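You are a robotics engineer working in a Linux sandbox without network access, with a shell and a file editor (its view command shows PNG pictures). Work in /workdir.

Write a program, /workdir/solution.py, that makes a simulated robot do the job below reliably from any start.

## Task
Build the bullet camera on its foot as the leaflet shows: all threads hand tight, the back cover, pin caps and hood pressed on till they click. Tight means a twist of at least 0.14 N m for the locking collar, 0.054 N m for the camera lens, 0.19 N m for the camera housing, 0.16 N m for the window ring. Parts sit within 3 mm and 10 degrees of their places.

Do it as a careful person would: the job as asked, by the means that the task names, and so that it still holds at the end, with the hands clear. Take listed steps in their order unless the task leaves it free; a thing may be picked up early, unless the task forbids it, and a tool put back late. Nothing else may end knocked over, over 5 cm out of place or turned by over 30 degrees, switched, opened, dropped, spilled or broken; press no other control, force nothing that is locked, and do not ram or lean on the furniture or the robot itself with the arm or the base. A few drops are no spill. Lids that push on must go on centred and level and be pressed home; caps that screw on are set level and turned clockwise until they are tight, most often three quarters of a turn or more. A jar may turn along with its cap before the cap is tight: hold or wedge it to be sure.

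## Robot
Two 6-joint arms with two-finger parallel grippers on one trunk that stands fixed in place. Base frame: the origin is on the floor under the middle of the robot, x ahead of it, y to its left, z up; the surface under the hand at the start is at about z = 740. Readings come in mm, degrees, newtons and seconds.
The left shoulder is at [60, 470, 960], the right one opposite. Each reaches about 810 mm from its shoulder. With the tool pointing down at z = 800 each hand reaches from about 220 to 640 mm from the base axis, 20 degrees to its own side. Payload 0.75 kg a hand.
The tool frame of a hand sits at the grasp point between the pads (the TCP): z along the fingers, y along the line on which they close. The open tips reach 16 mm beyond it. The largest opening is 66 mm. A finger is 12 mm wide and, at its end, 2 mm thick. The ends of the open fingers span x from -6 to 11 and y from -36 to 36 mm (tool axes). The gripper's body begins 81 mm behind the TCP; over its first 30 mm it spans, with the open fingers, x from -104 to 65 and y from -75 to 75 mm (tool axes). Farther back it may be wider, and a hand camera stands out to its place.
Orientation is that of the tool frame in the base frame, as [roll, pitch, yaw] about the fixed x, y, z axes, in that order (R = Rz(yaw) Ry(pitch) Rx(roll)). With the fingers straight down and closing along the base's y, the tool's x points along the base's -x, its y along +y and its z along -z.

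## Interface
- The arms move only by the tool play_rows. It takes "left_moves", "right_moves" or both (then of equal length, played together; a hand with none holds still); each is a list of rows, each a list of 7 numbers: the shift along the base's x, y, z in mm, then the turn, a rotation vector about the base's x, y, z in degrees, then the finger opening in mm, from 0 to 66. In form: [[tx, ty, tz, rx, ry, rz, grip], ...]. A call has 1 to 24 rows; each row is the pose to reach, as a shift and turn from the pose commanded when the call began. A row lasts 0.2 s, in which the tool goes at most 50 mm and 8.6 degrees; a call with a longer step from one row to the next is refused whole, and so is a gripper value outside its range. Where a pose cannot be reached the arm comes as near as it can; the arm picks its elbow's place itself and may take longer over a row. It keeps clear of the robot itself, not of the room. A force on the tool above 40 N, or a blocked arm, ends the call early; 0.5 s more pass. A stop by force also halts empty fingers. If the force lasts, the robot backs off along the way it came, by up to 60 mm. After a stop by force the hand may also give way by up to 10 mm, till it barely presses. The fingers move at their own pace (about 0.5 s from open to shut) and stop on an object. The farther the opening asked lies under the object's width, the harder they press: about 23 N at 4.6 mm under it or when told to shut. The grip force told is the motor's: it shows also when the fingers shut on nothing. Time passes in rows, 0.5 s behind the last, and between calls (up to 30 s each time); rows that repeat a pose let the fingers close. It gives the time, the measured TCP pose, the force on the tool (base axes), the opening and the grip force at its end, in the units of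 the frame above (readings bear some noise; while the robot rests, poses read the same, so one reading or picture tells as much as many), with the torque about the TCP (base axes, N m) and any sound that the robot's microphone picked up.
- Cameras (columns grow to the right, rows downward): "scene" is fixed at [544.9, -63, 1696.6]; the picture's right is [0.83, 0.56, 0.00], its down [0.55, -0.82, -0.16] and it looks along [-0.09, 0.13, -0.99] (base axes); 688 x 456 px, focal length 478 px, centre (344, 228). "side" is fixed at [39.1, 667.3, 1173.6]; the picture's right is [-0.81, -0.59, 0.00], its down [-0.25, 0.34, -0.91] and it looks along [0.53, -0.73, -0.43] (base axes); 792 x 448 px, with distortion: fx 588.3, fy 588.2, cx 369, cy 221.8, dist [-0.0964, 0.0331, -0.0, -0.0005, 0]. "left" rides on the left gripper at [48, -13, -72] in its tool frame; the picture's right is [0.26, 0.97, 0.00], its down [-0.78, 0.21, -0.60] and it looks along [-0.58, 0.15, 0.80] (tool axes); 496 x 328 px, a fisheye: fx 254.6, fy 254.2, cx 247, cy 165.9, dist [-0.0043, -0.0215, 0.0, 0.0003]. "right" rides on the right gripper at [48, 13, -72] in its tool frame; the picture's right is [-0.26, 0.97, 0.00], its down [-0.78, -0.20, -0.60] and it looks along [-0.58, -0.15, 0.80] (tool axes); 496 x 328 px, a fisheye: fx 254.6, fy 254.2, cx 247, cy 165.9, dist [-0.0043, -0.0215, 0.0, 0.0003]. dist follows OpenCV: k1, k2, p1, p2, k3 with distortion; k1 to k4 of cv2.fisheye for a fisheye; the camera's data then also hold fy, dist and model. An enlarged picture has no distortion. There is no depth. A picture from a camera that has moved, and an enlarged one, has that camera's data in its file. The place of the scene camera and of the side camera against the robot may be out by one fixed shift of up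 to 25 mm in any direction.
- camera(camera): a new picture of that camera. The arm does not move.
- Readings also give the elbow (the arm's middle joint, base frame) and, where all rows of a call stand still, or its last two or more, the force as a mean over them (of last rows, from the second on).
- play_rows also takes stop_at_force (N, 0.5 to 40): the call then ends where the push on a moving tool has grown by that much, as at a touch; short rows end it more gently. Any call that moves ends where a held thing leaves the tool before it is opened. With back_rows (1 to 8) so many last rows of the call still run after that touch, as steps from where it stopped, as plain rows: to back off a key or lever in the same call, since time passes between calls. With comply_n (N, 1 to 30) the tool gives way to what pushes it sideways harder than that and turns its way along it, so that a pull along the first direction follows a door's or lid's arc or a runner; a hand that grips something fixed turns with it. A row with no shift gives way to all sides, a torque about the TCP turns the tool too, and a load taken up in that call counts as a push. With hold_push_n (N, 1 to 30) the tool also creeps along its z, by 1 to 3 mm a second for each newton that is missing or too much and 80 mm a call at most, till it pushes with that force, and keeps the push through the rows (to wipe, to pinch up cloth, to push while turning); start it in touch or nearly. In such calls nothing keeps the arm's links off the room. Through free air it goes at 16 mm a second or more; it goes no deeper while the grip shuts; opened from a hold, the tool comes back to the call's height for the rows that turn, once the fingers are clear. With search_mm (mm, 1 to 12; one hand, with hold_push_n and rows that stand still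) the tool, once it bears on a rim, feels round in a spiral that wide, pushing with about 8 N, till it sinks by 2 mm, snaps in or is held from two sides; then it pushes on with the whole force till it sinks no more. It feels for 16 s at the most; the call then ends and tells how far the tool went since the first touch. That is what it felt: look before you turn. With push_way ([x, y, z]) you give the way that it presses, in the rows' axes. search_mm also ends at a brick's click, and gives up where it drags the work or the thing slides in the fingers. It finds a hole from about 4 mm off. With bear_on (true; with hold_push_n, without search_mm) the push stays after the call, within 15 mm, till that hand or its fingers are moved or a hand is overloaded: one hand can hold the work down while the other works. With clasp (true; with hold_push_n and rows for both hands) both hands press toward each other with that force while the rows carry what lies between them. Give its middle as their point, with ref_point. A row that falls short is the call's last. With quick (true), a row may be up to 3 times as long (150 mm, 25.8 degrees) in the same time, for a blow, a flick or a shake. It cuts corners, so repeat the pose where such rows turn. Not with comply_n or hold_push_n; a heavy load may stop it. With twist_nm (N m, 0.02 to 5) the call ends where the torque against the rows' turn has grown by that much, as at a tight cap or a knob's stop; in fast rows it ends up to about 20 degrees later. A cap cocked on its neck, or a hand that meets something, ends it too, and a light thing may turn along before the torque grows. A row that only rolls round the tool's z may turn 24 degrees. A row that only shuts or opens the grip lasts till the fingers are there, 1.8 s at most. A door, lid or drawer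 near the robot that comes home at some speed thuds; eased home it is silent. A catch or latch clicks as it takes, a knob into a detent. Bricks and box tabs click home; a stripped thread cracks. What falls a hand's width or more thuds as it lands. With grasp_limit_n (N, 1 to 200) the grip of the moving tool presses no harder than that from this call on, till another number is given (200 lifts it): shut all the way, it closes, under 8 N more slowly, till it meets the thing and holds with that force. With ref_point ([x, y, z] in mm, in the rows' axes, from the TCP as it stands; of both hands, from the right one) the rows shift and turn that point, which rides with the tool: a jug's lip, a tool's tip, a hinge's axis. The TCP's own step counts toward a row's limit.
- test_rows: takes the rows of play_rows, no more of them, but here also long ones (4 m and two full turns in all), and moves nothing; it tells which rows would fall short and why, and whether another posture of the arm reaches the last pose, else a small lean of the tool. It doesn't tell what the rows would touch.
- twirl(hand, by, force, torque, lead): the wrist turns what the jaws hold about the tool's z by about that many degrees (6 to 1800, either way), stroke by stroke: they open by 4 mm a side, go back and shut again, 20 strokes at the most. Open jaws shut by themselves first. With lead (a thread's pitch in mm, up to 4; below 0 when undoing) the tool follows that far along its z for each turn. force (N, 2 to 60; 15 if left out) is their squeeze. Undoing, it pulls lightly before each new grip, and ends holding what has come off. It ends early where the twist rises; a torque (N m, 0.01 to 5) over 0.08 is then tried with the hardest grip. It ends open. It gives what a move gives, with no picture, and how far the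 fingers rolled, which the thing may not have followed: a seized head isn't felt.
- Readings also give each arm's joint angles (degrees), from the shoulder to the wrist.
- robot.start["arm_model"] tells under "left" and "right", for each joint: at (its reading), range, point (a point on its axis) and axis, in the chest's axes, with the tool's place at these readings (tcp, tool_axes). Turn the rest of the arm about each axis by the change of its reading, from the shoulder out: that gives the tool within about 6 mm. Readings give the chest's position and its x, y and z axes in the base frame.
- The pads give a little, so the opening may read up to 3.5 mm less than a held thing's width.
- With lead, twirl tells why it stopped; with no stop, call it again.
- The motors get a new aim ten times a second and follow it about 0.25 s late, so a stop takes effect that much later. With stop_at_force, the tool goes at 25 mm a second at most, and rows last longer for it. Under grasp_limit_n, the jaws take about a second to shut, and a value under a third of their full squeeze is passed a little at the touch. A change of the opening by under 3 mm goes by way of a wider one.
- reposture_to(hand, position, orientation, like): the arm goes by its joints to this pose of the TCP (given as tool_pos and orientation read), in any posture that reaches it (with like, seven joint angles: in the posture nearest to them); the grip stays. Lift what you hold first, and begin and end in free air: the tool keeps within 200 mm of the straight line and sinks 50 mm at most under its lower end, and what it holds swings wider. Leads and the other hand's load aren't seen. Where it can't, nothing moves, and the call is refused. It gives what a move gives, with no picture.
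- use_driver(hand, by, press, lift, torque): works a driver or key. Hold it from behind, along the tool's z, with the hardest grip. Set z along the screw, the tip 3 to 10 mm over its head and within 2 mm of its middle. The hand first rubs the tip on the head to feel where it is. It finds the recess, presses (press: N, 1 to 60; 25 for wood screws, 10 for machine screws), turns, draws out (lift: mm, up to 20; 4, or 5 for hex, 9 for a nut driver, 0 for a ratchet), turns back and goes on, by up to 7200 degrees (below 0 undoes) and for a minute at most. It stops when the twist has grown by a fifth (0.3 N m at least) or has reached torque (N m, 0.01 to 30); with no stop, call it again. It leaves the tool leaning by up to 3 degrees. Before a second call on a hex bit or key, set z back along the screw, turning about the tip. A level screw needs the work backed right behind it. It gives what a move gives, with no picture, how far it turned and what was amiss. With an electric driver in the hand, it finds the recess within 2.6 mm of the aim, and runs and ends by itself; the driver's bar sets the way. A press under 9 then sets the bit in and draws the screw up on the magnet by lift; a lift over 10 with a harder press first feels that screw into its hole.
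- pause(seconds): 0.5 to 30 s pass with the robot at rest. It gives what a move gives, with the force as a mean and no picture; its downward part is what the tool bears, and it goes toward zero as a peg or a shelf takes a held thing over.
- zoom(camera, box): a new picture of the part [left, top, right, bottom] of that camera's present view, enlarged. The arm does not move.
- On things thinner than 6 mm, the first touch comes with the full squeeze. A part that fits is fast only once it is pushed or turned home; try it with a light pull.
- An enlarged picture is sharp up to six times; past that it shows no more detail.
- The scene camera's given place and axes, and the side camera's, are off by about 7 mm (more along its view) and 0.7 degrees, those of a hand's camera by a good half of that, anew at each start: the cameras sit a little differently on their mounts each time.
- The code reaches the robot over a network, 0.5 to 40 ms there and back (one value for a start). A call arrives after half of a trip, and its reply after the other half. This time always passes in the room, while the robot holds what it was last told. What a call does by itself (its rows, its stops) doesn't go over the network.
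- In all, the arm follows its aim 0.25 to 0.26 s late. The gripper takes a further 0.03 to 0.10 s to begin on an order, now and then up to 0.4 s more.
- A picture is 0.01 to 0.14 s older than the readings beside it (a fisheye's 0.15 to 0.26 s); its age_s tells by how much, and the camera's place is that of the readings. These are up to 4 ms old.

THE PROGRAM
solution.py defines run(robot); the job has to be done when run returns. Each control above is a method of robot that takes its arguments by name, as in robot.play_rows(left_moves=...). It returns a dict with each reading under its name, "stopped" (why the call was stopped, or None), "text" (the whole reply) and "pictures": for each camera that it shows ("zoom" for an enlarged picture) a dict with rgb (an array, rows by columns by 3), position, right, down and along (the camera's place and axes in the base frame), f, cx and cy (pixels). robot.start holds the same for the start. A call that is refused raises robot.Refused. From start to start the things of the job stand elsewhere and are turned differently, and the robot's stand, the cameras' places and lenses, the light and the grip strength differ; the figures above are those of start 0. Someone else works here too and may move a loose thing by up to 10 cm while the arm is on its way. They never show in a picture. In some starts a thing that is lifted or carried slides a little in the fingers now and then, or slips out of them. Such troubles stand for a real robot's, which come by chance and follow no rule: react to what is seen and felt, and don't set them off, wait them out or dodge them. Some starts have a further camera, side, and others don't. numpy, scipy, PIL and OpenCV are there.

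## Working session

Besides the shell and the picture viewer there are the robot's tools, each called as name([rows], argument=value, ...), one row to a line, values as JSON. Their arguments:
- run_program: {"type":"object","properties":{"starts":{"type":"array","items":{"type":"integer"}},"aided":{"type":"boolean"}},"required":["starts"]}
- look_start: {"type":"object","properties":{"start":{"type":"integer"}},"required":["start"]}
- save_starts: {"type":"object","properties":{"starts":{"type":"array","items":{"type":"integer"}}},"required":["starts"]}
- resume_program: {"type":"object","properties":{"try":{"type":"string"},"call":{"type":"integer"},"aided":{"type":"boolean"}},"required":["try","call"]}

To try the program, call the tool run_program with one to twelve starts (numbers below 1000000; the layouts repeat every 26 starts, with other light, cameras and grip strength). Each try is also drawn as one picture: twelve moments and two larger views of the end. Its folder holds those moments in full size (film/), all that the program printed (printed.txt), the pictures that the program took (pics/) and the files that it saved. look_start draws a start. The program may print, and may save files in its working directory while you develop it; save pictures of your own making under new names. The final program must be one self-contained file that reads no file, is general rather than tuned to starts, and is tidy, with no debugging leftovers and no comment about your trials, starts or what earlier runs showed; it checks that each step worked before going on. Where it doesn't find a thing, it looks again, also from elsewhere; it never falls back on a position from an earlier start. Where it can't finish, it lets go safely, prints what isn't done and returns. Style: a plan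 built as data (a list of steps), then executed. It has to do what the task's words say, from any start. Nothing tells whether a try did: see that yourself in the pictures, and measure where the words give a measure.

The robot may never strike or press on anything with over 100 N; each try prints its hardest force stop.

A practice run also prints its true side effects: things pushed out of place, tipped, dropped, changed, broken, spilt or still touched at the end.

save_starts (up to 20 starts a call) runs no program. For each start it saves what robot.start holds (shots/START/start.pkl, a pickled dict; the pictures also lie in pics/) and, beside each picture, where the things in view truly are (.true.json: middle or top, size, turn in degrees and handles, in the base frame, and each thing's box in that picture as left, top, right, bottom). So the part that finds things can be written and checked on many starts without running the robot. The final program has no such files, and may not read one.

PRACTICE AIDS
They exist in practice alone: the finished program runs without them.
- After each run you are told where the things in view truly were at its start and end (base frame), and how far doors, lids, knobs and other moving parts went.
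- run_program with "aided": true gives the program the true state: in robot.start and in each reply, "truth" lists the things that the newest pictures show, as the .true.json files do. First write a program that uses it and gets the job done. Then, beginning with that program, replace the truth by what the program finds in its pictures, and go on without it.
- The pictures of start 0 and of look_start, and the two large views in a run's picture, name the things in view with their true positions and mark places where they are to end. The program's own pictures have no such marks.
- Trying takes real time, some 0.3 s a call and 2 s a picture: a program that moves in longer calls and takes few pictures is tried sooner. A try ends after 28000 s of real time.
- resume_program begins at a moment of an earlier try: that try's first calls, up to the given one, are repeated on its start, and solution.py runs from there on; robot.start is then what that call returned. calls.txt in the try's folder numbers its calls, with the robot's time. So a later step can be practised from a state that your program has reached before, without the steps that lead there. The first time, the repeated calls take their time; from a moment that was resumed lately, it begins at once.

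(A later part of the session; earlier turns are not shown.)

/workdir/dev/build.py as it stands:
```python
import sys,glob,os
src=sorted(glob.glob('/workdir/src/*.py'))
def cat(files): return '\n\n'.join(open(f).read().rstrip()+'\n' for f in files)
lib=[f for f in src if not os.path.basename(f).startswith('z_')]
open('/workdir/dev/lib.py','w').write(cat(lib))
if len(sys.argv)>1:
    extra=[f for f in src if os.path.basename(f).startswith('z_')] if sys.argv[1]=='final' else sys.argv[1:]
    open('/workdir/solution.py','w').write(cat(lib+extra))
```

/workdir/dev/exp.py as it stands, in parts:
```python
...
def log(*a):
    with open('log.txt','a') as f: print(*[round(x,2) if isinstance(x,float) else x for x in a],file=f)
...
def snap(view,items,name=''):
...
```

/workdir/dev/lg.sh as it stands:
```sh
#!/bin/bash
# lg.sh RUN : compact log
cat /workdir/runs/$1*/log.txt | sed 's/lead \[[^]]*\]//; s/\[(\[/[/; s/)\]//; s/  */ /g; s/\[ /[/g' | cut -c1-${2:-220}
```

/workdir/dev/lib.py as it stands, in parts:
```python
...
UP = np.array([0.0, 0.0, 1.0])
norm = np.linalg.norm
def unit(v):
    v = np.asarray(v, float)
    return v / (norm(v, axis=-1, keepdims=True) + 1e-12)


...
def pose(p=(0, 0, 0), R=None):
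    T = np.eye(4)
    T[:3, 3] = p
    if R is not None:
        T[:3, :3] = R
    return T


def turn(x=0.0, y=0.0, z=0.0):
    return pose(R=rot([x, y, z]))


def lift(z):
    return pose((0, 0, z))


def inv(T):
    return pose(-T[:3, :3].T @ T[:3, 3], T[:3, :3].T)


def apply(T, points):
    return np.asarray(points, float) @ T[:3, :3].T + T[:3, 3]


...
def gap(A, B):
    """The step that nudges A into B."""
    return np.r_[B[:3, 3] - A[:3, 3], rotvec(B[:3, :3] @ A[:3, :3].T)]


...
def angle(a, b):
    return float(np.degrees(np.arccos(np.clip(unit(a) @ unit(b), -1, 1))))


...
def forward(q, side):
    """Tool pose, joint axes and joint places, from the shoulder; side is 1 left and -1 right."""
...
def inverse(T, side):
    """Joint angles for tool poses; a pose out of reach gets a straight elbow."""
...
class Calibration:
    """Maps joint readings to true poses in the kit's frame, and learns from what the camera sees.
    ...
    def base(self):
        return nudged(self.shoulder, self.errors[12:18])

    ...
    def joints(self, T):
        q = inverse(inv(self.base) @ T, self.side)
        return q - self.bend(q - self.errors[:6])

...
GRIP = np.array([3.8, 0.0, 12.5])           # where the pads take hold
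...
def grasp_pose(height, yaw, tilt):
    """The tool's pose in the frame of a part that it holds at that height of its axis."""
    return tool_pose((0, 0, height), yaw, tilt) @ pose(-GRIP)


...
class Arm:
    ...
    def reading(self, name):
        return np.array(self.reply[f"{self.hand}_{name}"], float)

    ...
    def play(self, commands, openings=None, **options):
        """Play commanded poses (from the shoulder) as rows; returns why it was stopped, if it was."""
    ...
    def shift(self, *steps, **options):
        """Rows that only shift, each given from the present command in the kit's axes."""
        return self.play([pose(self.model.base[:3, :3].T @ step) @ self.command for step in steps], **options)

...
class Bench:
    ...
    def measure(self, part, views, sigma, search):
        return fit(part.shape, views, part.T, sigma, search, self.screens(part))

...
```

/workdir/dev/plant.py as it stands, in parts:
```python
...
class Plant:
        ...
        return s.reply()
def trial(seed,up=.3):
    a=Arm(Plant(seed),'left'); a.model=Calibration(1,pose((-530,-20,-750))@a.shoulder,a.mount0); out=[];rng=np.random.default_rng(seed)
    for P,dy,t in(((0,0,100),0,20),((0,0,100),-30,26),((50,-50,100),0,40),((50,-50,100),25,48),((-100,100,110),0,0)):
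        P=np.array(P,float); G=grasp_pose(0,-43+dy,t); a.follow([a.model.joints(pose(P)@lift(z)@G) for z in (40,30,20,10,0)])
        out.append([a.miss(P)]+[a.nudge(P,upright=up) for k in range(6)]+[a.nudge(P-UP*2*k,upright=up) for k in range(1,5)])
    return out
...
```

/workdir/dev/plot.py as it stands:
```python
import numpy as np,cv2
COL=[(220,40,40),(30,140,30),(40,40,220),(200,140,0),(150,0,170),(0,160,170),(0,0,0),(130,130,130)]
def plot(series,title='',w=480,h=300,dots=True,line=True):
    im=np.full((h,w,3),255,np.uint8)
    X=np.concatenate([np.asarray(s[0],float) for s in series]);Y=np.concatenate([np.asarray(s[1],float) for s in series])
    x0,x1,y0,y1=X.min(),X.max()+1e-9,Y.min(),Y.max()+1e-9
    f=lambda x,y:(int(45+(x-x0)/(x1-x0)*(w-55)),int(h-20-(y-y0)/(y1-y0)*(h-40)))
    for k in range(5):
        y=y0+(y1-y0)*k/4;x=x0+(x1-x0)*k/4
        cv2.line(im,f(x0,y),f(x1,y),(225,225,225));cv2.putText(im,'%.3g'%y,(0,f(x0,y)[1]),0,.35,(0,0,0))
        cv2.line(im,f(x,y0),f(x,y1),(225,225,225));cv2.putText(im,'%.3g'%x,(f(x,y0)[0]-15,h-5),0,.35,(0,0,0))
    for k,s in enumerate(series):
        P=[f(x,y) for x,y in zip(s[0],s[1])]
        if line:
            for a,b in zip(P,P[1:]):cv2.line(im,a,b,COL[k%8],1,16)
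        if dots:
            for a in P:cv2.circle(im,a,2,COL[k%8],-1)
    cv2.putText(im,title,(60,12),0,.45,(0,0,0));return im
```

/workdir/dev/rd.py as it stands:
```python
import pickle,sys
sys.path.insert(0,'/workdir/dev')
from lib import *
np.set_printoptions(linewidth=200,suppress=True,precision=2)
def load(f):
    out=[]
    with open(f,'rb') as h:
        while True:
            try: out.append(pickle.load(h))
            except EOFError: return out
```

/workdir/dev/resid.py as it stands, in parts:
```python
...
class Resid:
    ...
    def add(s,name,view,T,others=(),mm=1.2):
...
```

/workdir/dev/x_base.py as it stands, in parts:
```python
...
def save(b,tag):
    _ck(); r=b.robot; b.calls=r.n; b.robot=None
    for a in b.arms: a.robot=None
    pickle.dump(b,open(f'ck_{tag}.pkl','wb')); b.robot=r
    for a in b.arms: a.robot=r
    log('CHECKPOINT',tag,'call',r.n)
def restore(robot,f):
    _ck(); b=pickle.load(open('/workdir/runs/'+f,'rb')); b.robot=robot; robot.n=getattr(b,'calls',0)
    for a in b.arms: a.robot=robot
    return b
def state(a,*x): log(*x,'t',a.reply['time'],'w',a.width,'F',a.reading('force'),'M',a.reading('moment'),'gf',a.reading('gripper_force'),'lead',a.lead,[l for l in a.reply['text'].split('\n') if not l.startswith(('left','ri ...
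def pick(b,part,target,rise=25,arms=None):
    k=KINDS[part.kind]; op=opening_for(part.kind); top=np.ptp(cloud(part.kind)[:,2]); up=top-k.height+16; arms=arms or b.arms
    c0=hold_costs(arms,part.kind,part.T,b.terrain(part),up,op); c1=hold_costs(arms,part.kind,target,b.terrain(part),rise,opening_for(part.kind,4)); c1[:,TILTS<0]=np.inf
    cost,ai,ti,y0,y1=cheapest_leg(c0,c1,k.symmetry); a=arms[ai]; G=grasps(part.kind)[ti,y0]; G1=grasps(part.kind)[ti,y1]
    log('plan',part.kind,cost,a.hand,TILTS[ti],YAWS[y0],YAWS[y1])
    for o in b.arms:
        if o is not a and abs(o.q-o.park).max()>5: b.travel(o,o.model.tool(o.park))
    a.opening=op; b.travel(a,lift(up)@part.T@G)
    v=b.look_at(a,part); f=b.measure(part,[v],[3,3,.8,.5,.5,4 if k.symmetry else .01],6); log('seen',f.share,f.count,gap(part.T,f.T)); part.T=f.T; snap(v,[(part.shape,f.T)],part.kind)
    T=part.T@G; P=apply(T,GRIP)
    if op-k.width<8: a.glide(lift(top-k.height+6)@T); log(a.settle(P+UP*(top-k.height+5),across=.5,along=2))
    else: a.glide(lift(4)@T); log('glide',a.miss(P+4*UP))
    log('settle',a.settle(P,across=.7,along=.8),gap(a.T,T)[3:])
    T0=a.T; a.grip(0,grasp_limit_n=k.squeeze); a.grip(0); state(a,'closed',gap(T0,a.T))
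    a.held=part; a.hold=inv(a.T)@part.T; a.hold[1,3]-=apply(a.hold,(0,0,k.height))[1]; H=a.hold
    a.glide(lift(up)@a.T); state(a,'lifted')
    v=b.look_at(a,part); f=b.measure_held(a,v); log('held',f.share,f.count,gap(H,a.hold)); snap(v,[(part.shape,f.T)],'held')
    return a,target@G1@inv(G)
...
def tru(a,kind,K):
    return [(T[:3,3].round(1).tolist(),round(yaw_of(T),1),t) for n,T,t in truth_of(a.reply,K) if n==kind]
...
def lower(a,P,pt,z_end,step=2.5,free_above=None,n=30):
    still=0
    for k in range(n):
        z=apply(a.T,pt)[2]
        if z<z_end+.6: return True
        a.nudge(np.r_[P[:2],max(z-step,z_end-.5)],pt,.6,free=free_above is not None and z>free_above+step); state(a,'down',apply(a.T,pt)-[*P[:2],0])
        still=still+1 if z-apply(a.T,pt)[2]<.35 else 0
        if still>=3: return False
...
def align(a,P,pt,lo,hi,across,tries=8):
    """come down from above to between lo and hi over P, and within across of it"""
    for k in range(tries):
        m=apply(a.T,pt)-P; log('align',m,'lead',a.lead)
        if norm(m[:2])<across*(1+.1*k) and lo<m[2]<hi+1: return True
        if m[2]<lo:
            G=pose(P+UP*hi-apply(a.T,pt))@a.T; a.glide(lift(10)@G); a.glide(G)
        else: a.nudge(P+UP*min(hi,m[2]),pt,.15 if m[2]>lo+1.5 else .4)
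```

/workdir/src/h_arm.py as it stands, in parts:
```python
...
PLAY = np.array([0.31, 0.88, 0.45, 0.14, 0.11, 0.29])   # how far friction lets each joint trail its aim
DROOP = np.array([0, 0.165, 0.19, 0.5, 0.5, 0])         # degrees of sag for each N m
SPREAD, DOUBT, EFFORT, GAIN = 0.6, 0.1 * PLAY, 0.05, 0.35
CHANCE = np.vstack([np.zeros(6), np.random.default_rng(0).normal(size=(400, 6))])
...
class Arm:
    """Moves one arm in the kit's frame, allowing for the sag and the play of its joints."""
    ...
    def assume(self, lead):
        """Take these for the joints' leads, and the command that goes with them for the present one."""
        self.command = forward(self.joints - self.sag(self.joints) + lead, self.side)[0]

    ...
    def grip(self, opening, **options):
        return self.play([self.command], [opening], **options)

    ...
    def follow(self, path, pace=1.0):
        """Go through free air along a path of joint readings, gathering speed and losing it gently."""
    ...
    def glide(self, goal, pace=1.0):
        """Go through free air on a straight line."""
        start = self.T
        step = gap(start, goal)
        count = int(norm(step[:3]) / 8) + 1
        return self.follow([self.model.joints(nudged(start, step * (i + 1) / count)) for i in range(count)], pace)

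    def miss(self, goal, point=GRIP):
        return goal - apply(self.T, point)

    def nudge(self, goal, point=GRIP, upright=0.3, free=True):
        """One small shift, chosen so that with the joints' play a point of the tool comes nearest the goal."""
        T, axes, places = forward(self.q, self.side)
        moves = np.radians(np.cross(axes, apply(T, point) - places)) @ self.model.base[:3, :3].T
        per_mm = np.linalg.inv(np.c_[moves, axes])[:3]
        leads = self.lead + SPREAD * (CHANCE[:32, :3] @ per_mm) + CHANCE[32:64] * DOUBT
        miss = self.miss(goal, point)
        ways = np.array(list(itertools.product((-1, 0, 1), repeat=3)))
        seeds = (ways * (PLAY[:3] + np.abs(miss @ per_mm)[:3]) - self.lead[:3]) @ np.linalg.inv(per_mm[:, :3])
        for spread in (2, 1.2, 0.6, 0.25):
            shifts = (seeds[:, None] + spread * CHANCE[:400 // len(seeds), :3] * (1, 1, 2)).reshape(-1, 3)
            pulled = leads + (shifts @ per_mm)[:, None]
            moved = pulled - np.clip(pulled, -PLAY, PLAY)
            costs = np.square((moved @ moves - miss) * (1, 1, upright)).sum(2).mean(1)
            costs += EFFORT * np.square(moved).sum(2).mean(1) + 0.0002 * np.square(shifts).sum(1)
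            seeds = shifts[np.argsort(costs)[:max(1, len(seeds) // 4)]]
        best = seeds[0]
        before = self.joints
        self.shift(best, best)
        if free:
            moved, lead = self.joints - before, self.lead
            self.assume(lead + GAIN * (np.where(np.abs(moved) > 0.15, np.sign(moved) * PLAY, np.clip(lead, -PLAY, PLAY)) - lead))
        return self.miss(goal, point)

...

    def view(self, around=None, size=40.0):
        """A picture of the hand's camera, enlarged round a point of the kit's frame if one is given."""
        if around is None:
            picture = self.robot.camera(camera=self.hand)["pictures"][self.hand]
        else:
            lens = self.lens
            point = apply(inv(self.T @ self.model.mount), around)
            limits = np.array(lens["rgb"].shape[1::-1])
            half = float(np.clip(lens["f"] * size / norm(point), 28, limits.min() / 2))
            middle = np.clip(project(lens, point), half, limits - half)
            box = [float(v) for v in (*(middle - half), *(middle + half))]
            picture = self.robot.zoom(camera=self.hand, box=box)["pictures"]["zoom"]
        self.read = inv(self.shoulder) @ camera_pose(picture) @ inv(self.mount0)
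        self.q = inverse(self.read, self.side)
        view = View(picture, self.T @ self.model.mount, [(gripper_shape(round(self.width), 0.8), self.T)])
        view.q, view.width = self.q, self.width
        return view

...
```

View /tmp/a.png

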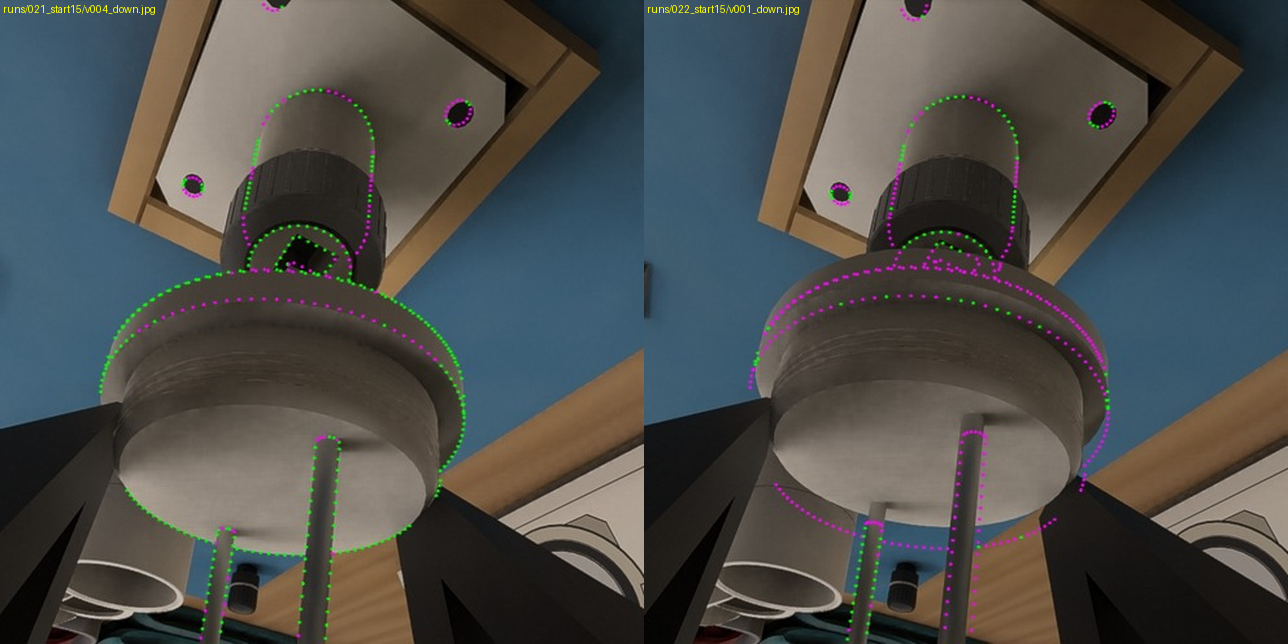

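```bash
cd /workdir; python - <<'E'
s=open('src/h_arm.py').read()
s=s.replace("""0.0002 * np.square(shifts).sum(1)
""","""0.0002 * np.square(shifts).sum(1)
            costs += SLACK * np.square(np.minimum(pulled[..., 1].mean(1) - PLAY[1] + 0.08, 0))
""").replace("SPREAD, DOUBT, EFFORT, GAIN = 0.6, 0.1 * PLAY, 0.05, 0.35","SPREAD, DOUBT, EFFORT, GAIN, SLACK = 0.6, 0.1 * PLAY, 0.05, 0.35, 10.0")
open('src/h_arm.py','w').write(s)
s=open('dev/plant.py').read()
s=s[:s.index('def trial')]+'''def trial(seed,up=.2,dn=.5):
    a=Arm(Plant(seed),'left'); a.model=Calibration(1,pose((-530,-20,-750))@a.shoulder,a.mount0); out=[];rng=np.random.default_rng(seed)
    for P,dy,t in(((0,0,100),0,20),((0,0,100),-30,26),((50,-50,100),0,40),((50,-50,100),25,48),((-100,100,110),0,0),((0,0,80),-37,30)):
        P=np.array(P,float); G=grasp_pose(0,-43+dy,t); a.follow([a.model.joints(pose(P)@lift(z)@G) for z in (40,30,20,10,0)])
        o=[a.miss(P)]; z=lambda:np.r_[P[:2],apply(a.T,GRIP)[2]]
        for k in range(6): a.nudge(z(),upright=up); o.append(a.miss(P))
        for k in range(4): g=z()-UP*2.5; o.append(a.nudge(g,upright=dn))
        out.append(o)
    return out
def score(n=8,**kw):
    R=np.array([trial(s,**kw) for s in range(n)]); L=norm(R[...,:2],axis=-1)
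    return 'lat',np.sqrt((L**2).mean((0,1))),'cfg',np.sqrt((L[:,:,3:]**2).mean((0,2))),'z',R[:,:,[0,3,6,7,8],2].mean((0,1)),R[:,:,[0,3,6,7,8],2].std((0,1))
if __name__=='__main__':
    print(*score())
    for k,vs in dict(SLACK=(0,2,50),SPREAD=(.4,),EFFORT=(0.005,.3),GAIN=(.2,.7)).items():
        old=getattr(lib,k)
        for v in vs: setattr(lib,k,v); print(k,np.max(v),*score(),flush=True)
        setattr(lib,k,old)
'''
open('dev/plant.py','w').write(s)
E
python dev/build.py; python dev/plant.py
```

```text
lat [2.16 0.83 1.07 0.98 0.97 1.06 0.91 1.27 1.29 1.32 1.44] cfg [1.56 1.02 1.29 1.13 0.66 1.18] z [-0.45  3.37  3.5  -1.39 -1.45] [2.5  3.21 5.05 1.38 1.21]
SLACK 0 lat [2.13 0.87 0.93 0.65 0.59 0.6  0.57 0.59 0.61 0.66 0.62] cfg [0.64 0.68 0.64 0.56 0.56 0.59] z [-0.31  3.63  4.62 -1.29 -1.49] [2.55 3.12 4.33 1.29 1.1 ]
SLACK 2 lat [2.12 0.81 0.99 0.76 0.69 0.69 0.7  0.74 0.64 0.71 0.78] cfg [0.84 0.76 0.73 0.67 0.52 0.73] z [-0.25  3.5   3.82 -1.38 -1.35] [2.49 3.01 4.56 1.44 1.22]
SLACK 50 lat [2.13 0.83 1.12 1.18 1.31 1.48 1.39 1.76 1.8  1.84 1.99] cfg [2.61 1.34 1.74 1.03 0.61 1.63] z [-0.83  3.13  3.04 -1.28 -1.37] [2.69 3.39 5.13 1.34 1.35]
SPREAD 0.4 lat [2.15 0.84 1.   0.94 1.01 1.05 0.94 1.21 1.2  1.28 1.37] cfg [1.42 1.07 1.24 1.2  0.65 1.07] z [-0.17  3.64  4.04 -1.07 -1.16] [2.52 3.27 5.38 1.53 1.57]
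EFFORT 0.005 lat [2.14 0.98 1.2  1.06 1.09 1.17 1.02 1.32 1.33 1.32 1.47] cfg [1.69 1.07 1.36 1.09 0.6  1.3 ] z [-0.37  2.59  2.37 -1.59 -1.65] [2.56 3.32 5.62 1.26 1.27]
EFFORT 0.3 lat [2.14 0.82 0.76 0.8  0.75 0.86 0.75 0.9  0.98 0.94 1.09] cfg [1.26 0.76 0.97 0.79 0.62 0.81] z [-0.78  6.81  9.39 -0.9  -1.04] [2.62 4.62 5.06 1.08 1.27]
GAIN 0.2 lat [2.13 0.89 1.16 1.11 1.23 1.29 1.2  1.47 1.41 1.46 1.54] cfg [1.88 1.02 1.33 1.16 0.61 1.68] z [-0.01  3.77  3.69 -1.4  -1.43] [2.25 3.02 5.91 1.52 1.6 ]
GAIN 0.7 lat [2.21 0.86 1.01 0.91 0.93 1.01 0.91 1.27 1.29 1.25 1.38] cfg [1.32 1.12 1.17 1.25 0.6  1.17] z [-0.91  2.25  2.01 -1.74 -1.71] [3.11 3.69 4.64 1.43 1.32]
```

```bash
cd /workdir; cat > dev/x_d.py <<'E'
def run2(robot):
    b=restore(robot,'018_start15/ck_cal.pkl'); a=b.arms[0]; out={}
    q0=a.model.joints(pose((0,0,150))@grasp_pose(0,-43,32))
    def series(name,dq,n,rows=1):
        dq=np.array(dq,float); a.follow([q0-3*np.sign(dq),q0]); base=inverse(a.command,1); R=[]
        for k in range(n):
            q=base+dq*(k+1); g=gap(a.command,forward(q,1)[0]); a.play([forward(q,1)[0]]*rows); R.append(np.r_[q,a.q,g,a.reading('force'),a.reading('moment')])
        out[name]=np.array(R)
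    series('J6 .3',[0,0,0,0,0,.3],14)
    series('J5 .3',[0,0,0,0,.3,0],14)
    series('J2 .15',[0,.15,0,0,0,0],16)
    series('all .15',[.15,.15,-.15,.15,.15,.15],24,2)
    series('all .04',[.04,.04,-.04,.04,.04,.04],30,2)
    series('all .5',[.5,.5,-.5,.5,.5,.5],14,2)
    pickle.dump(out,open('series.pkl','wb'))
E
python dev/build.py dev/exp.py dev/x_base.py dev/x_d.py
```

```text
(no output)
```

resume_program(try="018_start15", call=19, aided=true)

```text
start 15: the program ran to its end; ended at 129 s after 118 calls; force stops 0; side effects: none; picture: runs/023_start15/film.png
truly, at the start (base frame, mm): sealing ring middle [575.0, 251.0, 760.0], turned -90.0 degrees; power board middle [485.0, 255.0, 763.0], turned -90.0 degrees; sensor board middle [395.0, 255.0, 763.0], turned -90.0 degrees; infrared board middle [395.0, 175.0, 762.0], turned -90.0 degrees; short spacer middle [650.0, 269.0, 745.0], turned 21.0 degrees; short spacer middle [293.0, 100.0, 745.0], turned -100.0 degrees; short spacer middle [307.0, 238.0, 744.0], turned -88.0 degrees; locking collar middle [361.0, 89.0, 756.0], turned 136.0 degrees; back cover middle [582.0, 112.0, 788.0], turned 6.0 degrees; camera lens middle [619.0, -207.0, 763.0], turned 95.0 degrees; pin cap middle [455.0, -158.0, 756.0], turned 35.0 degrees; pin cap middle [332.0, -97.0, 756.0], turned -107.0 degrees; camera housing middle [539.0, -147.0, 777.0], turned 19.0 degrees; window ring middle [440.0, 75.0, 758.0], turned -103.0 degrees; sun hood middle [540.0, -261.0, 773.0], turned 95.0 degrees; camera kit board middle [480.0, 20.0, 752.0], turned -90.0 degrees
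truly, at the end (base frame, mm): sealing ring middle [575.0, 251.0, 760.0], turned -90.0 degrees; power board middle [485.0, 255.0, 763.0], turned -90.0 degrees; sensor board middle [395.0, 255.0, 763.0], turned -90.0 degrees; infrared board middle [395.0, 175.0, 762.0], turned -90.0 degrees; short spacer middle [650.0, 269.0, 745.0], turned 21.0 degrees; short spacer middle [293.0, 100.0, 745.0], turned -100.0 degrees; short spacer middle [612.0, 49.0, 755.0], turned 43.0 degrees; short spacer middle [307.0, 238.0, 744.0], turned -88.0 degrees; locking collar middle [361.0, 89.0, 756.0], turned 136.0 degrees; back cover middle [582.0, 112.0, 788.0], turned 6.0 degrees; camera lens middle [619.0, -207.0, 763.0], turned 95.0 degrees; pin cap middle [455.0, -158.0, 756.0], turned 35.0 degrees; pin cap middle [332.0, -97.0, 756.0], turned -107.0 degrees; camera housing middle [539.0, -147.0, 777.0], turned 19.0 degrees; window ring middle [440.0, 75.0, 758.0], turned -103.0 degrees; sun hood middle [540.0, -261.0, 773.0], turned 95.0 degrees
```

```bash
cd /workdir; cat runs/023*/log.txt; cat > /tmp/t.py <<'E'
import sys; sys.path.insert(0,'/workdir/dev')
from rd import *
from plot import plot
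S=pickle.load(open('runs/023_start15/series.pkl','rb')); ims=[]
for k,R in S.items():
    d=R[:,:6]-R[:,6:12]; d-=np.median(d,0); n=np.arange(len(R))
    ims.append(plot([(n,d[:,j]) for j in range(6)],k+' aim-q; step %.2f mm %.2f deg'%(norm(R[1,12:15]),norm(R[1,15:18]))))
cv2.imwrite('/tmp/a.png',np.vstack([np.hstack(ims[:3]),np.hstack(ims[3:])])[...,::-1])
E
python /tmp/t.py
```

```text
cat: 'runs/023*/log.txt': No such file or directory
```

View /tmp/a.png

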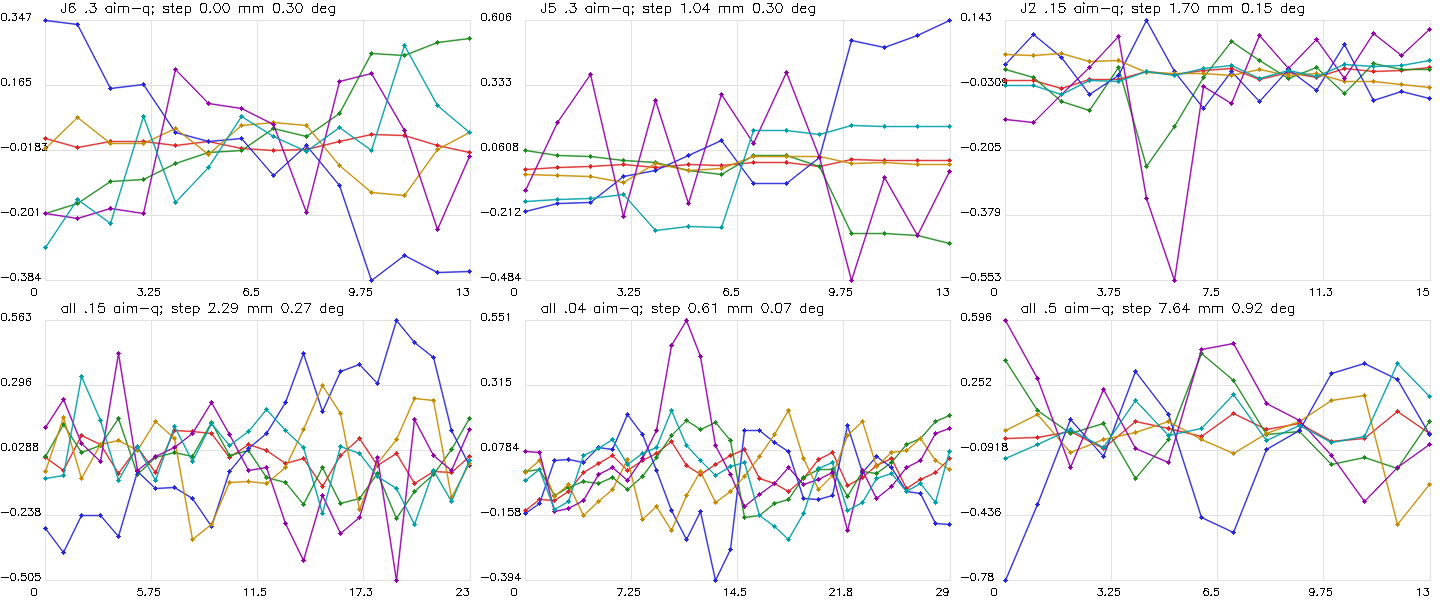

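```bash
cd /workdir; cat >> dev/rd.py <<'E'
import lib as _lib
sys.modules['ck']=_lib
def ck(f): return pickle.load(open('/workdir/runs/'+f,'rb'))
E
cat > /tmp/t.py <<'E'
import sys; sys.path.insert(0,'/workdir/dev')
from rd import *
b=ck('022_start15/ck_down.pkl'); a=b.arms[0]; pt=a.hold[:3,3]
T,axes,places=forward(a.q,1); moves=np.radians(np.cross(axes,apply(T,pt)-places)); per=np.linalg.inv(np.c_[moves,axes])[:3]
print(a.q,a.lead); print(moves); print(per)
from scipy.optimize import least_squares
for lead in (a.lead,[0,.88,0,0,0,0],[0,.88,-.45,0,-.11,0],[0,.88,.45,0,-.11,0]):
  lead=np.array(lead)
  def f(s):
    p=lead+s@per; m=p-np.clip(p,-PLAY,PLAY); return m
  best=min((least_squares(lambda s:np.r_[f(s)@moves-[0,0,-2.5],.01*s],np.random.randn(3)*10) for k in range(30)),key=lambda r:r.cost)
  print(lead,best.x,f(best.x),f(best.x)@moves)
E
python /tmp/t.py
```

```text
[ 37.45  56.77  43.09  23.31  61.61 -50.86] [ 0.24 -0.11  0.09 -0.05 -0.07  0.19]
[[ -7.82  -8.17   0.  ]
 [ -2.24   1.72 -11.24]
 [ -3.83   2.93  -6.29]
 [ -2.06  -3.04   1.22]
 [ -3.67   1.92  -0.96]
 [ -0.4   -0.07   0.01]]
[[-0.06  0.28 -0.54 -0.04  0.27  0.06]
 [-0.08 -0.21  0.42  0.07 -0.16 -0.17]
 [ 0.   -0.06 -0.07 -0.03  0.12  0.06]]
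[ 0.24 -0.11  0.09 -0.05 -0.07  0.19] [-1.46 -0.27 -2.21] [ 0.04  0.    0.49  0.   -0.58  0.  ] [-0.   0.  -2.5]
[0.   0.88 0.   0.   0.   0.  ] [-0.9  -3.2   0.06] [ 0.    0.43 -0.4  -0.05  0.16  0.21] [-0.  -0.  -2.5]
[ 0.    0.88 -0.45  0.   -0.11  0.  ] [-3.9  -1.43  1.91] [ 0.04  0.    0.49  0.   -0.59  0.  ] [ 0.  -0.  -2.5]
[ 0.    0.88  0.45  0.   -0.11  0.  ] [-2.47 -2.52 -2.51] [ 0.04  0.    0.48  0.   -0.58  0.  ] [ 0.   0.  -2.5]
```

```bash
cd /workdir; cat > dev/x_d.py <<'E'
def run2(robot):
    b=restore(robot,'018_start15/ck_cal.pkl'); a=b.arms[0]; out={}
    d=unit([.9,-.4,-.3])
    def series(name,step,n,rows=1,still=0,**kw):
        q0=a.model.joints(pose(-d*(step*n+6)+(0,0,150))@grasp_pose(0,-43,28))
        a.follow([q0]); a.shift(3*d,6*d,6*d); R=[]
        for k in range(n):
            a.shift(*[d*step*(i+1)/rows for i in range(rows)],*[d*step]*still,**kw); R.append(np.r_[inverse(a.command,1),a.joints])
        out[name]=np.array(R)
    series('.2',.2,30)
    series('.45',.45,24)
    series('.9',.9,20)
    series('2',2,16)
    series('2 still3',2,16,1,3)
    series('2 force',2,16,1,0,stop_at_force=35)
    pickle.dump(out,open('series.pkl','wb'))
E
python dev/build.py dev/exp.py dev/x_base.py dev/x_d.py
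```

```text
(no output)
```

resume_program(try="018_start15", call=19, aided=true)

```text
start 15: the program ran to its end; ended at 135 s after 134 calls; force stops 0; side effects: none; picture: runs/024_start15/film.png
truly, at the start (base frame, mm): sealing ring middle [575.0, 251.0, 760.0], turned -90.0 degrees; power board middle [485.0, 255.0, 763.0], turned -90.0 degrees; sensor board middle [395.0, 255.0, 763.0], turned -90.0 degrees; infrared board middle [395.0, 175.0, 762.0], turned -90.0 degrees; short spacer middle [650.0, 269.0, 745.0], turned 21.0 degrees; short spacer middle [293.0, 100.0, 745.0], turned -100.0 degrees; short spacer middle [307.0, 238.0, 744.0], turned -88.0 degrees; locking collar middle [361.0, 89.0, 756.0], turned 136.0 degrees; back cover middle [582.0, 112.0, 788.0], turned 6.0 degrees; camera lens middle [619.0, -207.0, 763.0], turned 95.0 degrees; pin cap middle [455.0, -158.0, 756.0], turned 35.0 degrees; pin cap middle [332.0, -97.0, 756.0], turned -107.0 degrees; camera housing middle [539.0, -147.0, 777.0], turned 19.0 degrees; window ring middle [440.0, 75.0, 758.0], turned -103.0 degrees; sun hood middle [540.0, -261.0, 773.0], turned 95.0 degrees; camera kit board middle [480.0, 20.0, 752.0], turned -90.0 degrees
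truly, at the end (base frame, mm): sealing ring middle [575.0, 251.0, 760.0], turned -90.0 degrees; power board middle [485.0, 255.0, 763.0], turned -90.0 degrees; sensor board middle [395.0, 255.0, 763.0], turned -90.0 degrees; infrared board middle [395.0, 175.0, 762.0], turned -90.0 degrees; short spacer middle [650.0, 269.0, 745.0], turned 21.0 degrees; short spacer middle [293.0, 100.0, 745.0], turned -100.0 degrees; short spacer middle [612.0, 49.0, 755.0], turned 43.0 degrees; short spacer middle [307.0, 238.0, 744.0], turned -88.0 degrees; locking collar middle [361.0, 89.0, 756.0], turned 136.0 degrees; back cover middle [582.0, 112.0, 788.0], turned 6.0 degrees; camera lens middle [619.0, -207.0, 763.0], turned 95.0 degrees; pin cap middle [455.0, -158.0, 756.0], turned 35.0 degrees; pin cap middle [332.0, -97.0, 756.0], turned -107.0 degrees; camera housing middle [539.0, -147.0, 777.0], turned 19.0 degrees; window ring middle [440.0, 75.0, 758.0], turned -103.0 degrees; sun hood middle [540.0, -261.0, 773.0], turned 95.0 degrees
```

```bash
cd /workdir; cat > /tmp/t.py <<'E'
import sys; sys.path.insert(0,'/workdir/dev')
from rd import *
from plot import plot
S=pickle.load(open('runs/024_start15/series.pkl','rb')); ims=[]
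for k,R in S.items():
    w=lambda q: forward(q,1)[2][:,4]
    off=np.median(R[:,:6]-R[:,6:12],0); d=w(R[:,6:12]+off)-w(R[:,:6]); n=np.arange(len(R)); u=unit(w(R[:,:6]).mean(0)); t=unit(np.cross(UP,u))
    ims.append(plot([(n,d@e) for e in (u,t,np.cross(u,t))],k+' wrist err radial,tang,vert'))
cv2.imwrite('/tmp/a.png',np.vstack([np.hstack(ims[:3]),np.hstack(ims[3:])])[...,::-1])
E
python /tmp/t.py
```

```text
(no output)
```

View /tmp/a.png

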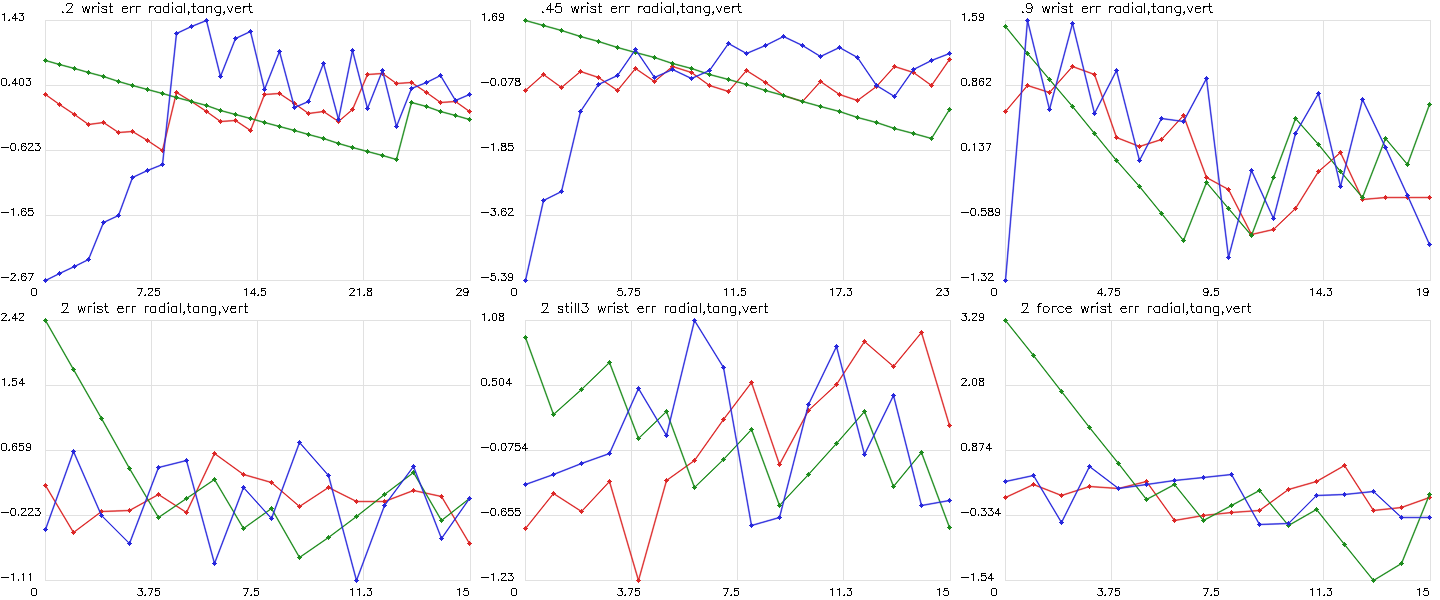

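```bash
cd /workdir; python - <<'E'
s=open('src/h_arm.py').read()
old=s[s.index("    def nudge("):s.index("    def view(")]
new='''    def nudge(self, goal, point=GRIP, band=(-0.5, 0.5), free=True):
        """One small shift, chosen so that with the joints' play a point of the tool comes nearest the goal.

        Any height within the band round the goal will do.
        """
        T, axes, places = forward(self.q, self.side)
        moves = np.radians(np.cross(axes, apply(T, point) - places)) @ self.model.base[:3, :3].T
        per_mm = np.linalg.inv(np.c_[moves, axes])[:3]
        leads = self.lead + SPREAD * (CHANCE[:32, :3] @ per_mm) + CHANCE[32:64] * DOUBT
        miss = self.miss(goal, point)
        wanted = miss + UP * np.clip(-miss[2], *band)
        ways = np.array(list(itertools.product((-1, 0, 1), repeat=3)))
        seeds = (ways * (PLAY[:3] + np.abs(wanted @ per_mm)[:3]) - self.lead[:3]) @ np.linalg.inv(per_mm[:, :3])
        for spread in (2, 1.2, 0.6, 0.25):
            shifts = (seeds[:, None] + spread * CHANCE[:400 // len(seeds), :3] * (1, 1, 2)).reshape(-1, 3)
            pulled = leads + (shifts @ per_mm)[:, None]
            moved = pulled - np.clip(pulled, -PLAY, PLAY)
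            off = moved @ moves - miss
            off[..., 2] = UPRIGHT * (off[..., 2] - np.clip(off[..., 2], *band))
            costs = (np.square(off).sum(2) + EFFORT * np.square(moved).sum(2)).mean(1)
            costs += TWIST * np.square((moved @ axes).mean(1)).sum(1)
            costs += SLACK * np.square(np.minimum(pulled[..., 1].mean(1) - PLAY[1] + 0.2, 0))
            seeds = shifts[np.argsort(costs)[:max(1, len(seeds) // 4)]]
        before = self.joints
        self.shift(seeds[0], seeds[0])
        if free:
            moved, lead = self.joints - before, self.lead
            self.assume(lead + GAIN * (np.where(np.abs(moved) > 0.15, np.sign(moved) * PLAY, np.clip(lead, -PLAY, PLAY)) - lead))
        return self.miss(goal, point)

    def settle(self, goal, point=GRIP, across=0.4, band=(-1, 1), tries=10):
        """Nudge till the point is that near the goal sideways, and within the band in height."""
        miss = self.miss(goal, point)
        for i in range(tries):
            if norm(miss[:2]) < across * (1 + 0.1 * i) and band[0] - 0.1 * i < -miss[2] < band[1] + 0.1 * i:
                break
            miss = self.nudge(goal, point, np.add(band, (0.4, -0.4)))
        return miss

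'''
s=s.replace(old,new).replace("SPREAD, DOUBT, EFFORT, GAIN, SLACK = 0.6, 0.1 * PLAY, 0.05, 0.35, 10.0","SPREAD, DOUBT, EFFORT, GAIN, SLACK, TWIST, UPRIGHT = 0.45, 0.1 * PLAY, 0.05, 0.35, 0.3, 0.05, 0.5")
open('src/h_arm.py','w').write(s)
s=open('dev/plant.py').read()
s=s[:s.index('def trial')]+'''CFG=(((0,0,100),0,20),((0,0,100),0,30),((0,0,100),0,40),((0,0,100),0,50),((0,0,80),-37,30),((50,-50,100),0,45),((-100,100,110),0,0))
def trial(seed):
    a=Arm(Plant(seed),'left'); a.model=Calibration(1,pose((-530,-20,-750))@a.shoulder,a.mount0); out=[];rng=np.random.default_rng(seed)
    for P,dy,t in CFG:
        P=np.array(P,float); G=grasp_pose(0,-43+dy,t); a.follow([a.model.joints(pose(P)@lift(z)@G) for z in (40,30,20,10,0)])
        o=[a.miss(P)]; z=lambda:np.r_[P[:2],apply(a.T,GRIP)[2]]
        for k in range(6): a.nudge(P,band=(-1.5,1.5)); o.append(a.miss(P))
        for k in range(4): g=z()-UP*2.5; o.append(a.nudge(g,band=(-3,0)))
        out.append(o)
    return out
def score(n=8,**kw):
    R=np.array([trial(s,**kw) for s in range(n)]); L=norm(R[...,:2],axis=-1)
    return 'lat',np.sqrt((L**2).mean((0,1)))[[0,1,3,5,7,8,10]],'cfg',np.sqrt((L[:,:,3:]**2).mean((0,2))),'z',R[:,:,[3,6,7,8],2].mean((0,1)),R[:,:,[3,6,7,8],2].std((0,1))
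if __name__=='__main__':
    print(*score())
    for k,vs in dict(SLACK=(0,1),TWIST=(0,.3),UPRIGHT=(.3,.8),SPREAD=(.3,.6),EFFORT=(0.005,.3),GAIN=(.2,.7)).items():
        old=getattr(lib,k)
        for v in vs: setattr(lib,k,v); print(k,np.max(v),*score(),flush=True)
        setattr(lib,k,old)
'''
s=s.replace("*.42","*.36")
open('dev/plant.py','w').write(s)
E
python dev/build.py; python dev/plant.py
```

```text
lat [2.04 0.97 0.75 0.66 0.9  0.86 0.86] cfg [0.81 0.79 0.75 1.   0.65 0.79 0.57] z [0.77 0.36 0.99 1.11] [1.53 1.56 1.75 1.57]
SLACK 0 lat [2.09 1.01 0.8  0.59 0.88 0.79 0.78] cfg [0.75 0.75 0.66 0.94 0.63 0.84 0.54] z [0.73 0.42 1.02 1.19] [1.5  1.53 1.68 1.4 ]
SLACK 1 lat [2.02 0.95 0.83 0.65 0.93 0.85 0.83] cfg [0.72 0.77 0.75 1.02 0.66 0.84 0.62] z [0.67 0.39 0.87 1.19] [1.49 1.73 2.19 1.85]
TWIST 0 lat [2.06 0.99 0.78 0.63 0.89 0.81 0.91] cfg [0.77 0.83 0.75 0.9  0.59 0.85 0.64] z [0.81 0.4  1.04 1.16] [1.52 1.6  1.79 1.72]
TWIST 0.3 lat [2.04 0.91 0.75 0.6  0.88 0.83 0.88] cfg [0.8  0.72 0.71 1.   0.55 0.79 0.6 ] z [0.62 0.47 1.34 0.97] [1.4  1.66 1.74 1.61]
UPRIGHT 0.3 lat [2.02 0.9  0.83 0.7  0.71 0.59 0.66] cfg [0.66 0.74 0.62 1.03 0.59 0.59 0.54] z [ 1.07  0.55 -1.13 -1.19] [1.67 1.74 1.95 1.63]
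UPRIGHT 0.8 lat [2.09 1.   0.73 0.61 0.89 0.82 0.85] cfg [0.86 0.77 0.66 0.85 0.53 0.89 0.53] z [0.43 0.2  1.22 1.42] [1.41 1.23 1.79 1.71]
SPREAD 0.3 lat [2.07 0.92 0.77 0.67 0.89 0.82 0.88] cfg [0.85 0.8  0.76 0.96 0.62 0.86 0.55] z [0.55 0.04 1.06 1.19] [1.84 1.51 1.78 1.8 ]
SPREAD 0.6 lat [2.08 0.99 0.77 0.58 0.87 0.72 0.72] cfg [0.69 0.77 0.66 0.94 0.59 0.7  0.61] z [0.54 0.41 0.61 0.73] [1.56 1.69 2.15 2.08]
EFFORT 0.005 lat [2.06 1.05 0.76 0.63 0.81 0.7  0.82] cfg [0.85 0.72 0.67 0.64 0.54 0.83 0.56] z [0.35 0.05 1.51 1.58] [1.54 1.61 1.61 1.52]
EFFORT 0.3 lat [2.02 0.86 0.87 0.83 0.97 1.01 1.02] cfg [0.59 0.9  0.82 1.53 0.68 0.79 0.68] z [1.46 0.93 0.1  0.32] [1.42 1.44 1.76 1.66]
GAIN 0.2 lat [2.08 1.   0.91 0.66 0.83 0.74 0.79] cfg [0.85 0.79 0.71 0.91 0.54 0.82 0.6 ] z [0.82 0.65 1.47 0.98] [1.4  1.7  1.57 1.83]
GAIN 0.7 lat [2.1  0.93 0.72 0.62 1.01 0.75 0.86] cfg [0.76 0.76 0.7  0.92 0.71 0.77 0.74] z [0.42 0.21 1.03 0.74] [1.54 1.35 1.93 1.74]
```

```bash
cd /workdir; sed -i 's/0.45, 0.1 \* PLAY, 0.05, 0.35, 0.3, 0.05, 0.5/0.45, 0.1 * PLAY, 0.03, 0.35, 0.1, 0.05, 0.4/' src/h_arm.py; python - <<'E'
s=open('dev/x_base.py').read()
s=s.replace("a.nudge(np.r_[P[:2],max(z-step,z_end-.5)],pt,.6,free=","a.nudge(np.r_[P[:2],max(z-step*(1+.5*still),z_end-.5)],pt,(-1.5,0),free=")
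s=s.replace("a.nudge(P+UP*min(hi,m[2]),pt,.15 if m[2]>lo+1.5 else .4)","a.nudge(P,pt,(lo+1,hi))")
s=s.replace("across=.5,along=2","across=.5,band=(-2,2)").replace("across=.7,along=.8","across=.7,band=(-.8,.8)")
open('dev/x_base.py','w').write(s)
E
cat > dev/x_c.py <<'E'
def run2(robot):
    b=restore(robot,'021_start15/ck_hover.pkl'); a=b.arms[0]; part=a.held; foot=b.parts[0]
    T=pose((.29,.27,42))@turn(z=-1); P=T[:3,3]
    for k in range(2):
        a.glide(lift(22)@T@inv(a.hold)); a.glide(lift(9)@T@inv(a.hold)); a.shift(np.zeros(3)); H=a.hold
        v=a.view(P+UP*30,45); part.T=a.T@a.hold; g=b.measure(part,[v],spread((3,.2,3,1,5,1),part.T,a.T@pose(GRIP)),5); a.hold=inv(a.T)@g.T; log('held',g.share,gap(H,a.hold),'tilt',angle(g.T[:3,2],UP),tru(a,'cover',b.K)); snap(v,[(part.shape,g.T),(foot.shape,foot.T)],'hover')
        if angle(g.T[:3,2],UP)<1.2: break
    pt=a.hold[:3,3]; align(a,P,pt,1,4,.3); log('tilt',angle((a.T@a.hold)[:3,2],UP),tru(a,'cover',b.K))
    ok=lower(a,P,pt,20,free_above=42); log(ok,tru(a,'cover',b.K))
    v=a.view(P,50); snap(v,[(part.shape,a.T@a.hold),(foot.shape,foot.T)],'down'); save(b,'down')
    if ok:
        for f in (5,10,15):
            a.play([a.command]*6,hold_push_n=f,push_way=[0,0,-1]); state(a,'push',f,apply(a.T,pt),tru(a,'cover',b.K)); a.assume(np.zeros(6))
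        v=a.view(P,50); snap(v,[(part.shape,a.T@a.hold),(foot.shape,foot.T)],'pushed')
        a.grip(60); state(a,'open',apply(a.T,pt),tru(a,'cover',b.K)); save(b,'open')
E
python dev/build.py dev/exp.py dev/x_base.py dev/x_c.py
```

```text
(no output)
```

resume_program(try="021_start15", call=167, aided=true)

```text
start 15: the program ran to its end; ended at 305 s after 22 calls; force stops 0; side effects: cam back is still touched; picture: runs/025_start15/film.png
truly, at the start (base frame, mm): sealing ring middle [575.0, 251.0, 760.0], turned -90.0 degrees; power board middle [485.0, 255.0, 763.0], turned -90.0 degrees; sensor board middle [395.0, 255.0, 763.0], turned -90.0 degrees; infrared board middle [395.0, 175.0, 762.0], turned -90.0 degrees; short spacer middle [650.0, 269.0, 745.0], turned 21.0 degrees; short spacer middle [293.0, 100.0, 745.0], turned -100.0 degrees; short spacer middle [307.0, 238.0, 744.0], turned -88.0 degrees; locking collar middle [361.0, 89.0, 756.0], turned 136.0 degrees; back cover middle [582.0, 112.0, 788.0], turned 6.0 degrees; camera lens middle [619.0, -207.0, 763.0], turned 95.0 degrees; pin cap middle [455.0, -158.0, 756.0], turned 35.0 degrees; pin cap middle [332.0, -97.0, 756.0], turned -107.0 degrees; camera housing middle [539.0, -147.0, 777.0], turned 19.0 degrees; window ring middle [440.0, 75.0, 758.0], turned -103.0 degrees; sun hood middle [540.0, -261.0, 773.0], turned 95.0 degrees; camera kit board middle [480.0, 20.0, 752.0], turned -90.0 degrees
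truly, at the end (base frame, mm): sealing ring middle [575.0, 251.0, 760.0], turned -90.0 degrees; power board middle [485.0, 255.0, 763.0], turned -90.0 degrees; sensor board middle [395.0, 255.0, 763.0], turned -90.0 degrees; infrared board middle [395.0, 175.0, 762.0], turned -90.0 degrees; short spacer middle [650.0, 269.0, 745.0], turned 21.0 degrees; short spacer middle [293.0, 100.0, 745.0], turned -100.0 degrees; short spacer middle [612.0, 49.0, 755.0], turned 43.0 degrees; short spacer middle [307.0, 238.0, 744.0], turned -88.0 degrees; locking collar middle [531.0, 20.0, 787.0], turned 8.0 degrees; back cover middle [532.0, 19.0, 816.0], turned -91.0 degrees; camera lens middle [619.0, -207.0, 763.0], turned 95.0 degrees; pin cap middle [455.0, -158.0, 756.0], turned 35.0 degrees; pin cap middle [332.0, -97.0, 756.0], turned -107.0 degrees; camera housing middle [539.0, -147.0, 777.0], turned 19.0 degrees; window ring middle [440.0, 75.0, 758.0], turned -103.0 degrees; sun hood middle [540.0, -261.0, 773.0], turned 95.0 degrees
```

```bash
cd /workdir; dev/lg.sh 025 400
```

```text
held 0.79 [2.96 -0.02 2.64 -0.5 1.97 -0.86] tilt 1.97 [0.0, -2.0, 46.0], 0.0, 2
held 0.81 [0.02 0.01 -0.01 -0.02 0.03 0. ] tilt 0.21 [0.0, -1.0, 51.0], -1.0, 1
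align [-0.77 -0.07 9.27] 
align [0.88 -0.32 3.39] 
align [0.78 -0.22 3.09] 
align [-0.29 0.05 2.78] 
tilt 0.4 [0.0, 0.0, 44.0], -1.0, 1
down [-0.3 0.16 40.57] t 296.0 w 47.3 F [-4.6 2. 2. ] M [0.12 0.11 0.03] gf 24.5 
down [0.58 -0.46 39.79] t 296.9 w 47.3 F [-0.2 0.4 4.4] M [0.19 0.16 0.02] gf 24.7 
down [-0.08 0.19 36.27] t 297.9 w 47.3 F [-6.2 4.1 3. ] M [0.1 0.09 0.03] gf 25.0 
down [0.84 -0.23 33.67] t 298.8 w 47.3 F [-16.4 11.3 0.9] M [-0.1 -0.1 -0.07] gf 24.8 
down [0.56 -0.17 31.16] t 299.8 w 47.3 F [-16.4 11.6 0.5] M [-0.02 -0.04 0.04] gf 25.4 
down [0.78 -0.56 30.06] t 300.7 w 47.3 F [4.9 -5.3 2. ] M [0.19 0.2 0. ] gf 25.0 
down [0.26 -0.12 27.56] t 301.6 w 47.3 F [7. -6. -0.1] M [0.13 0.16 0.01] gf 25.0 
down [0.56 -0.52 27.46] t 302.6 w 47.3 F [-15.1 11.9 1.8] M [-0.01 -0.01 0.1 ] gf 24.5 
down [1.08 -0.54 27.46] t 303.5 w 47.3 F [-17.8 13.4 3.2] M [0.06 -0.02 0.07] gf 24.6 
down [1.5 -0.93 27.46] t 304.5 w 47.3 F [-17.4 12.6 5.6] M [0.11 0.09 0.07] gf 25.1 
False [2.0, -1.0, 27.0], -1.0, 1
CHECKPOINT down call 189
```

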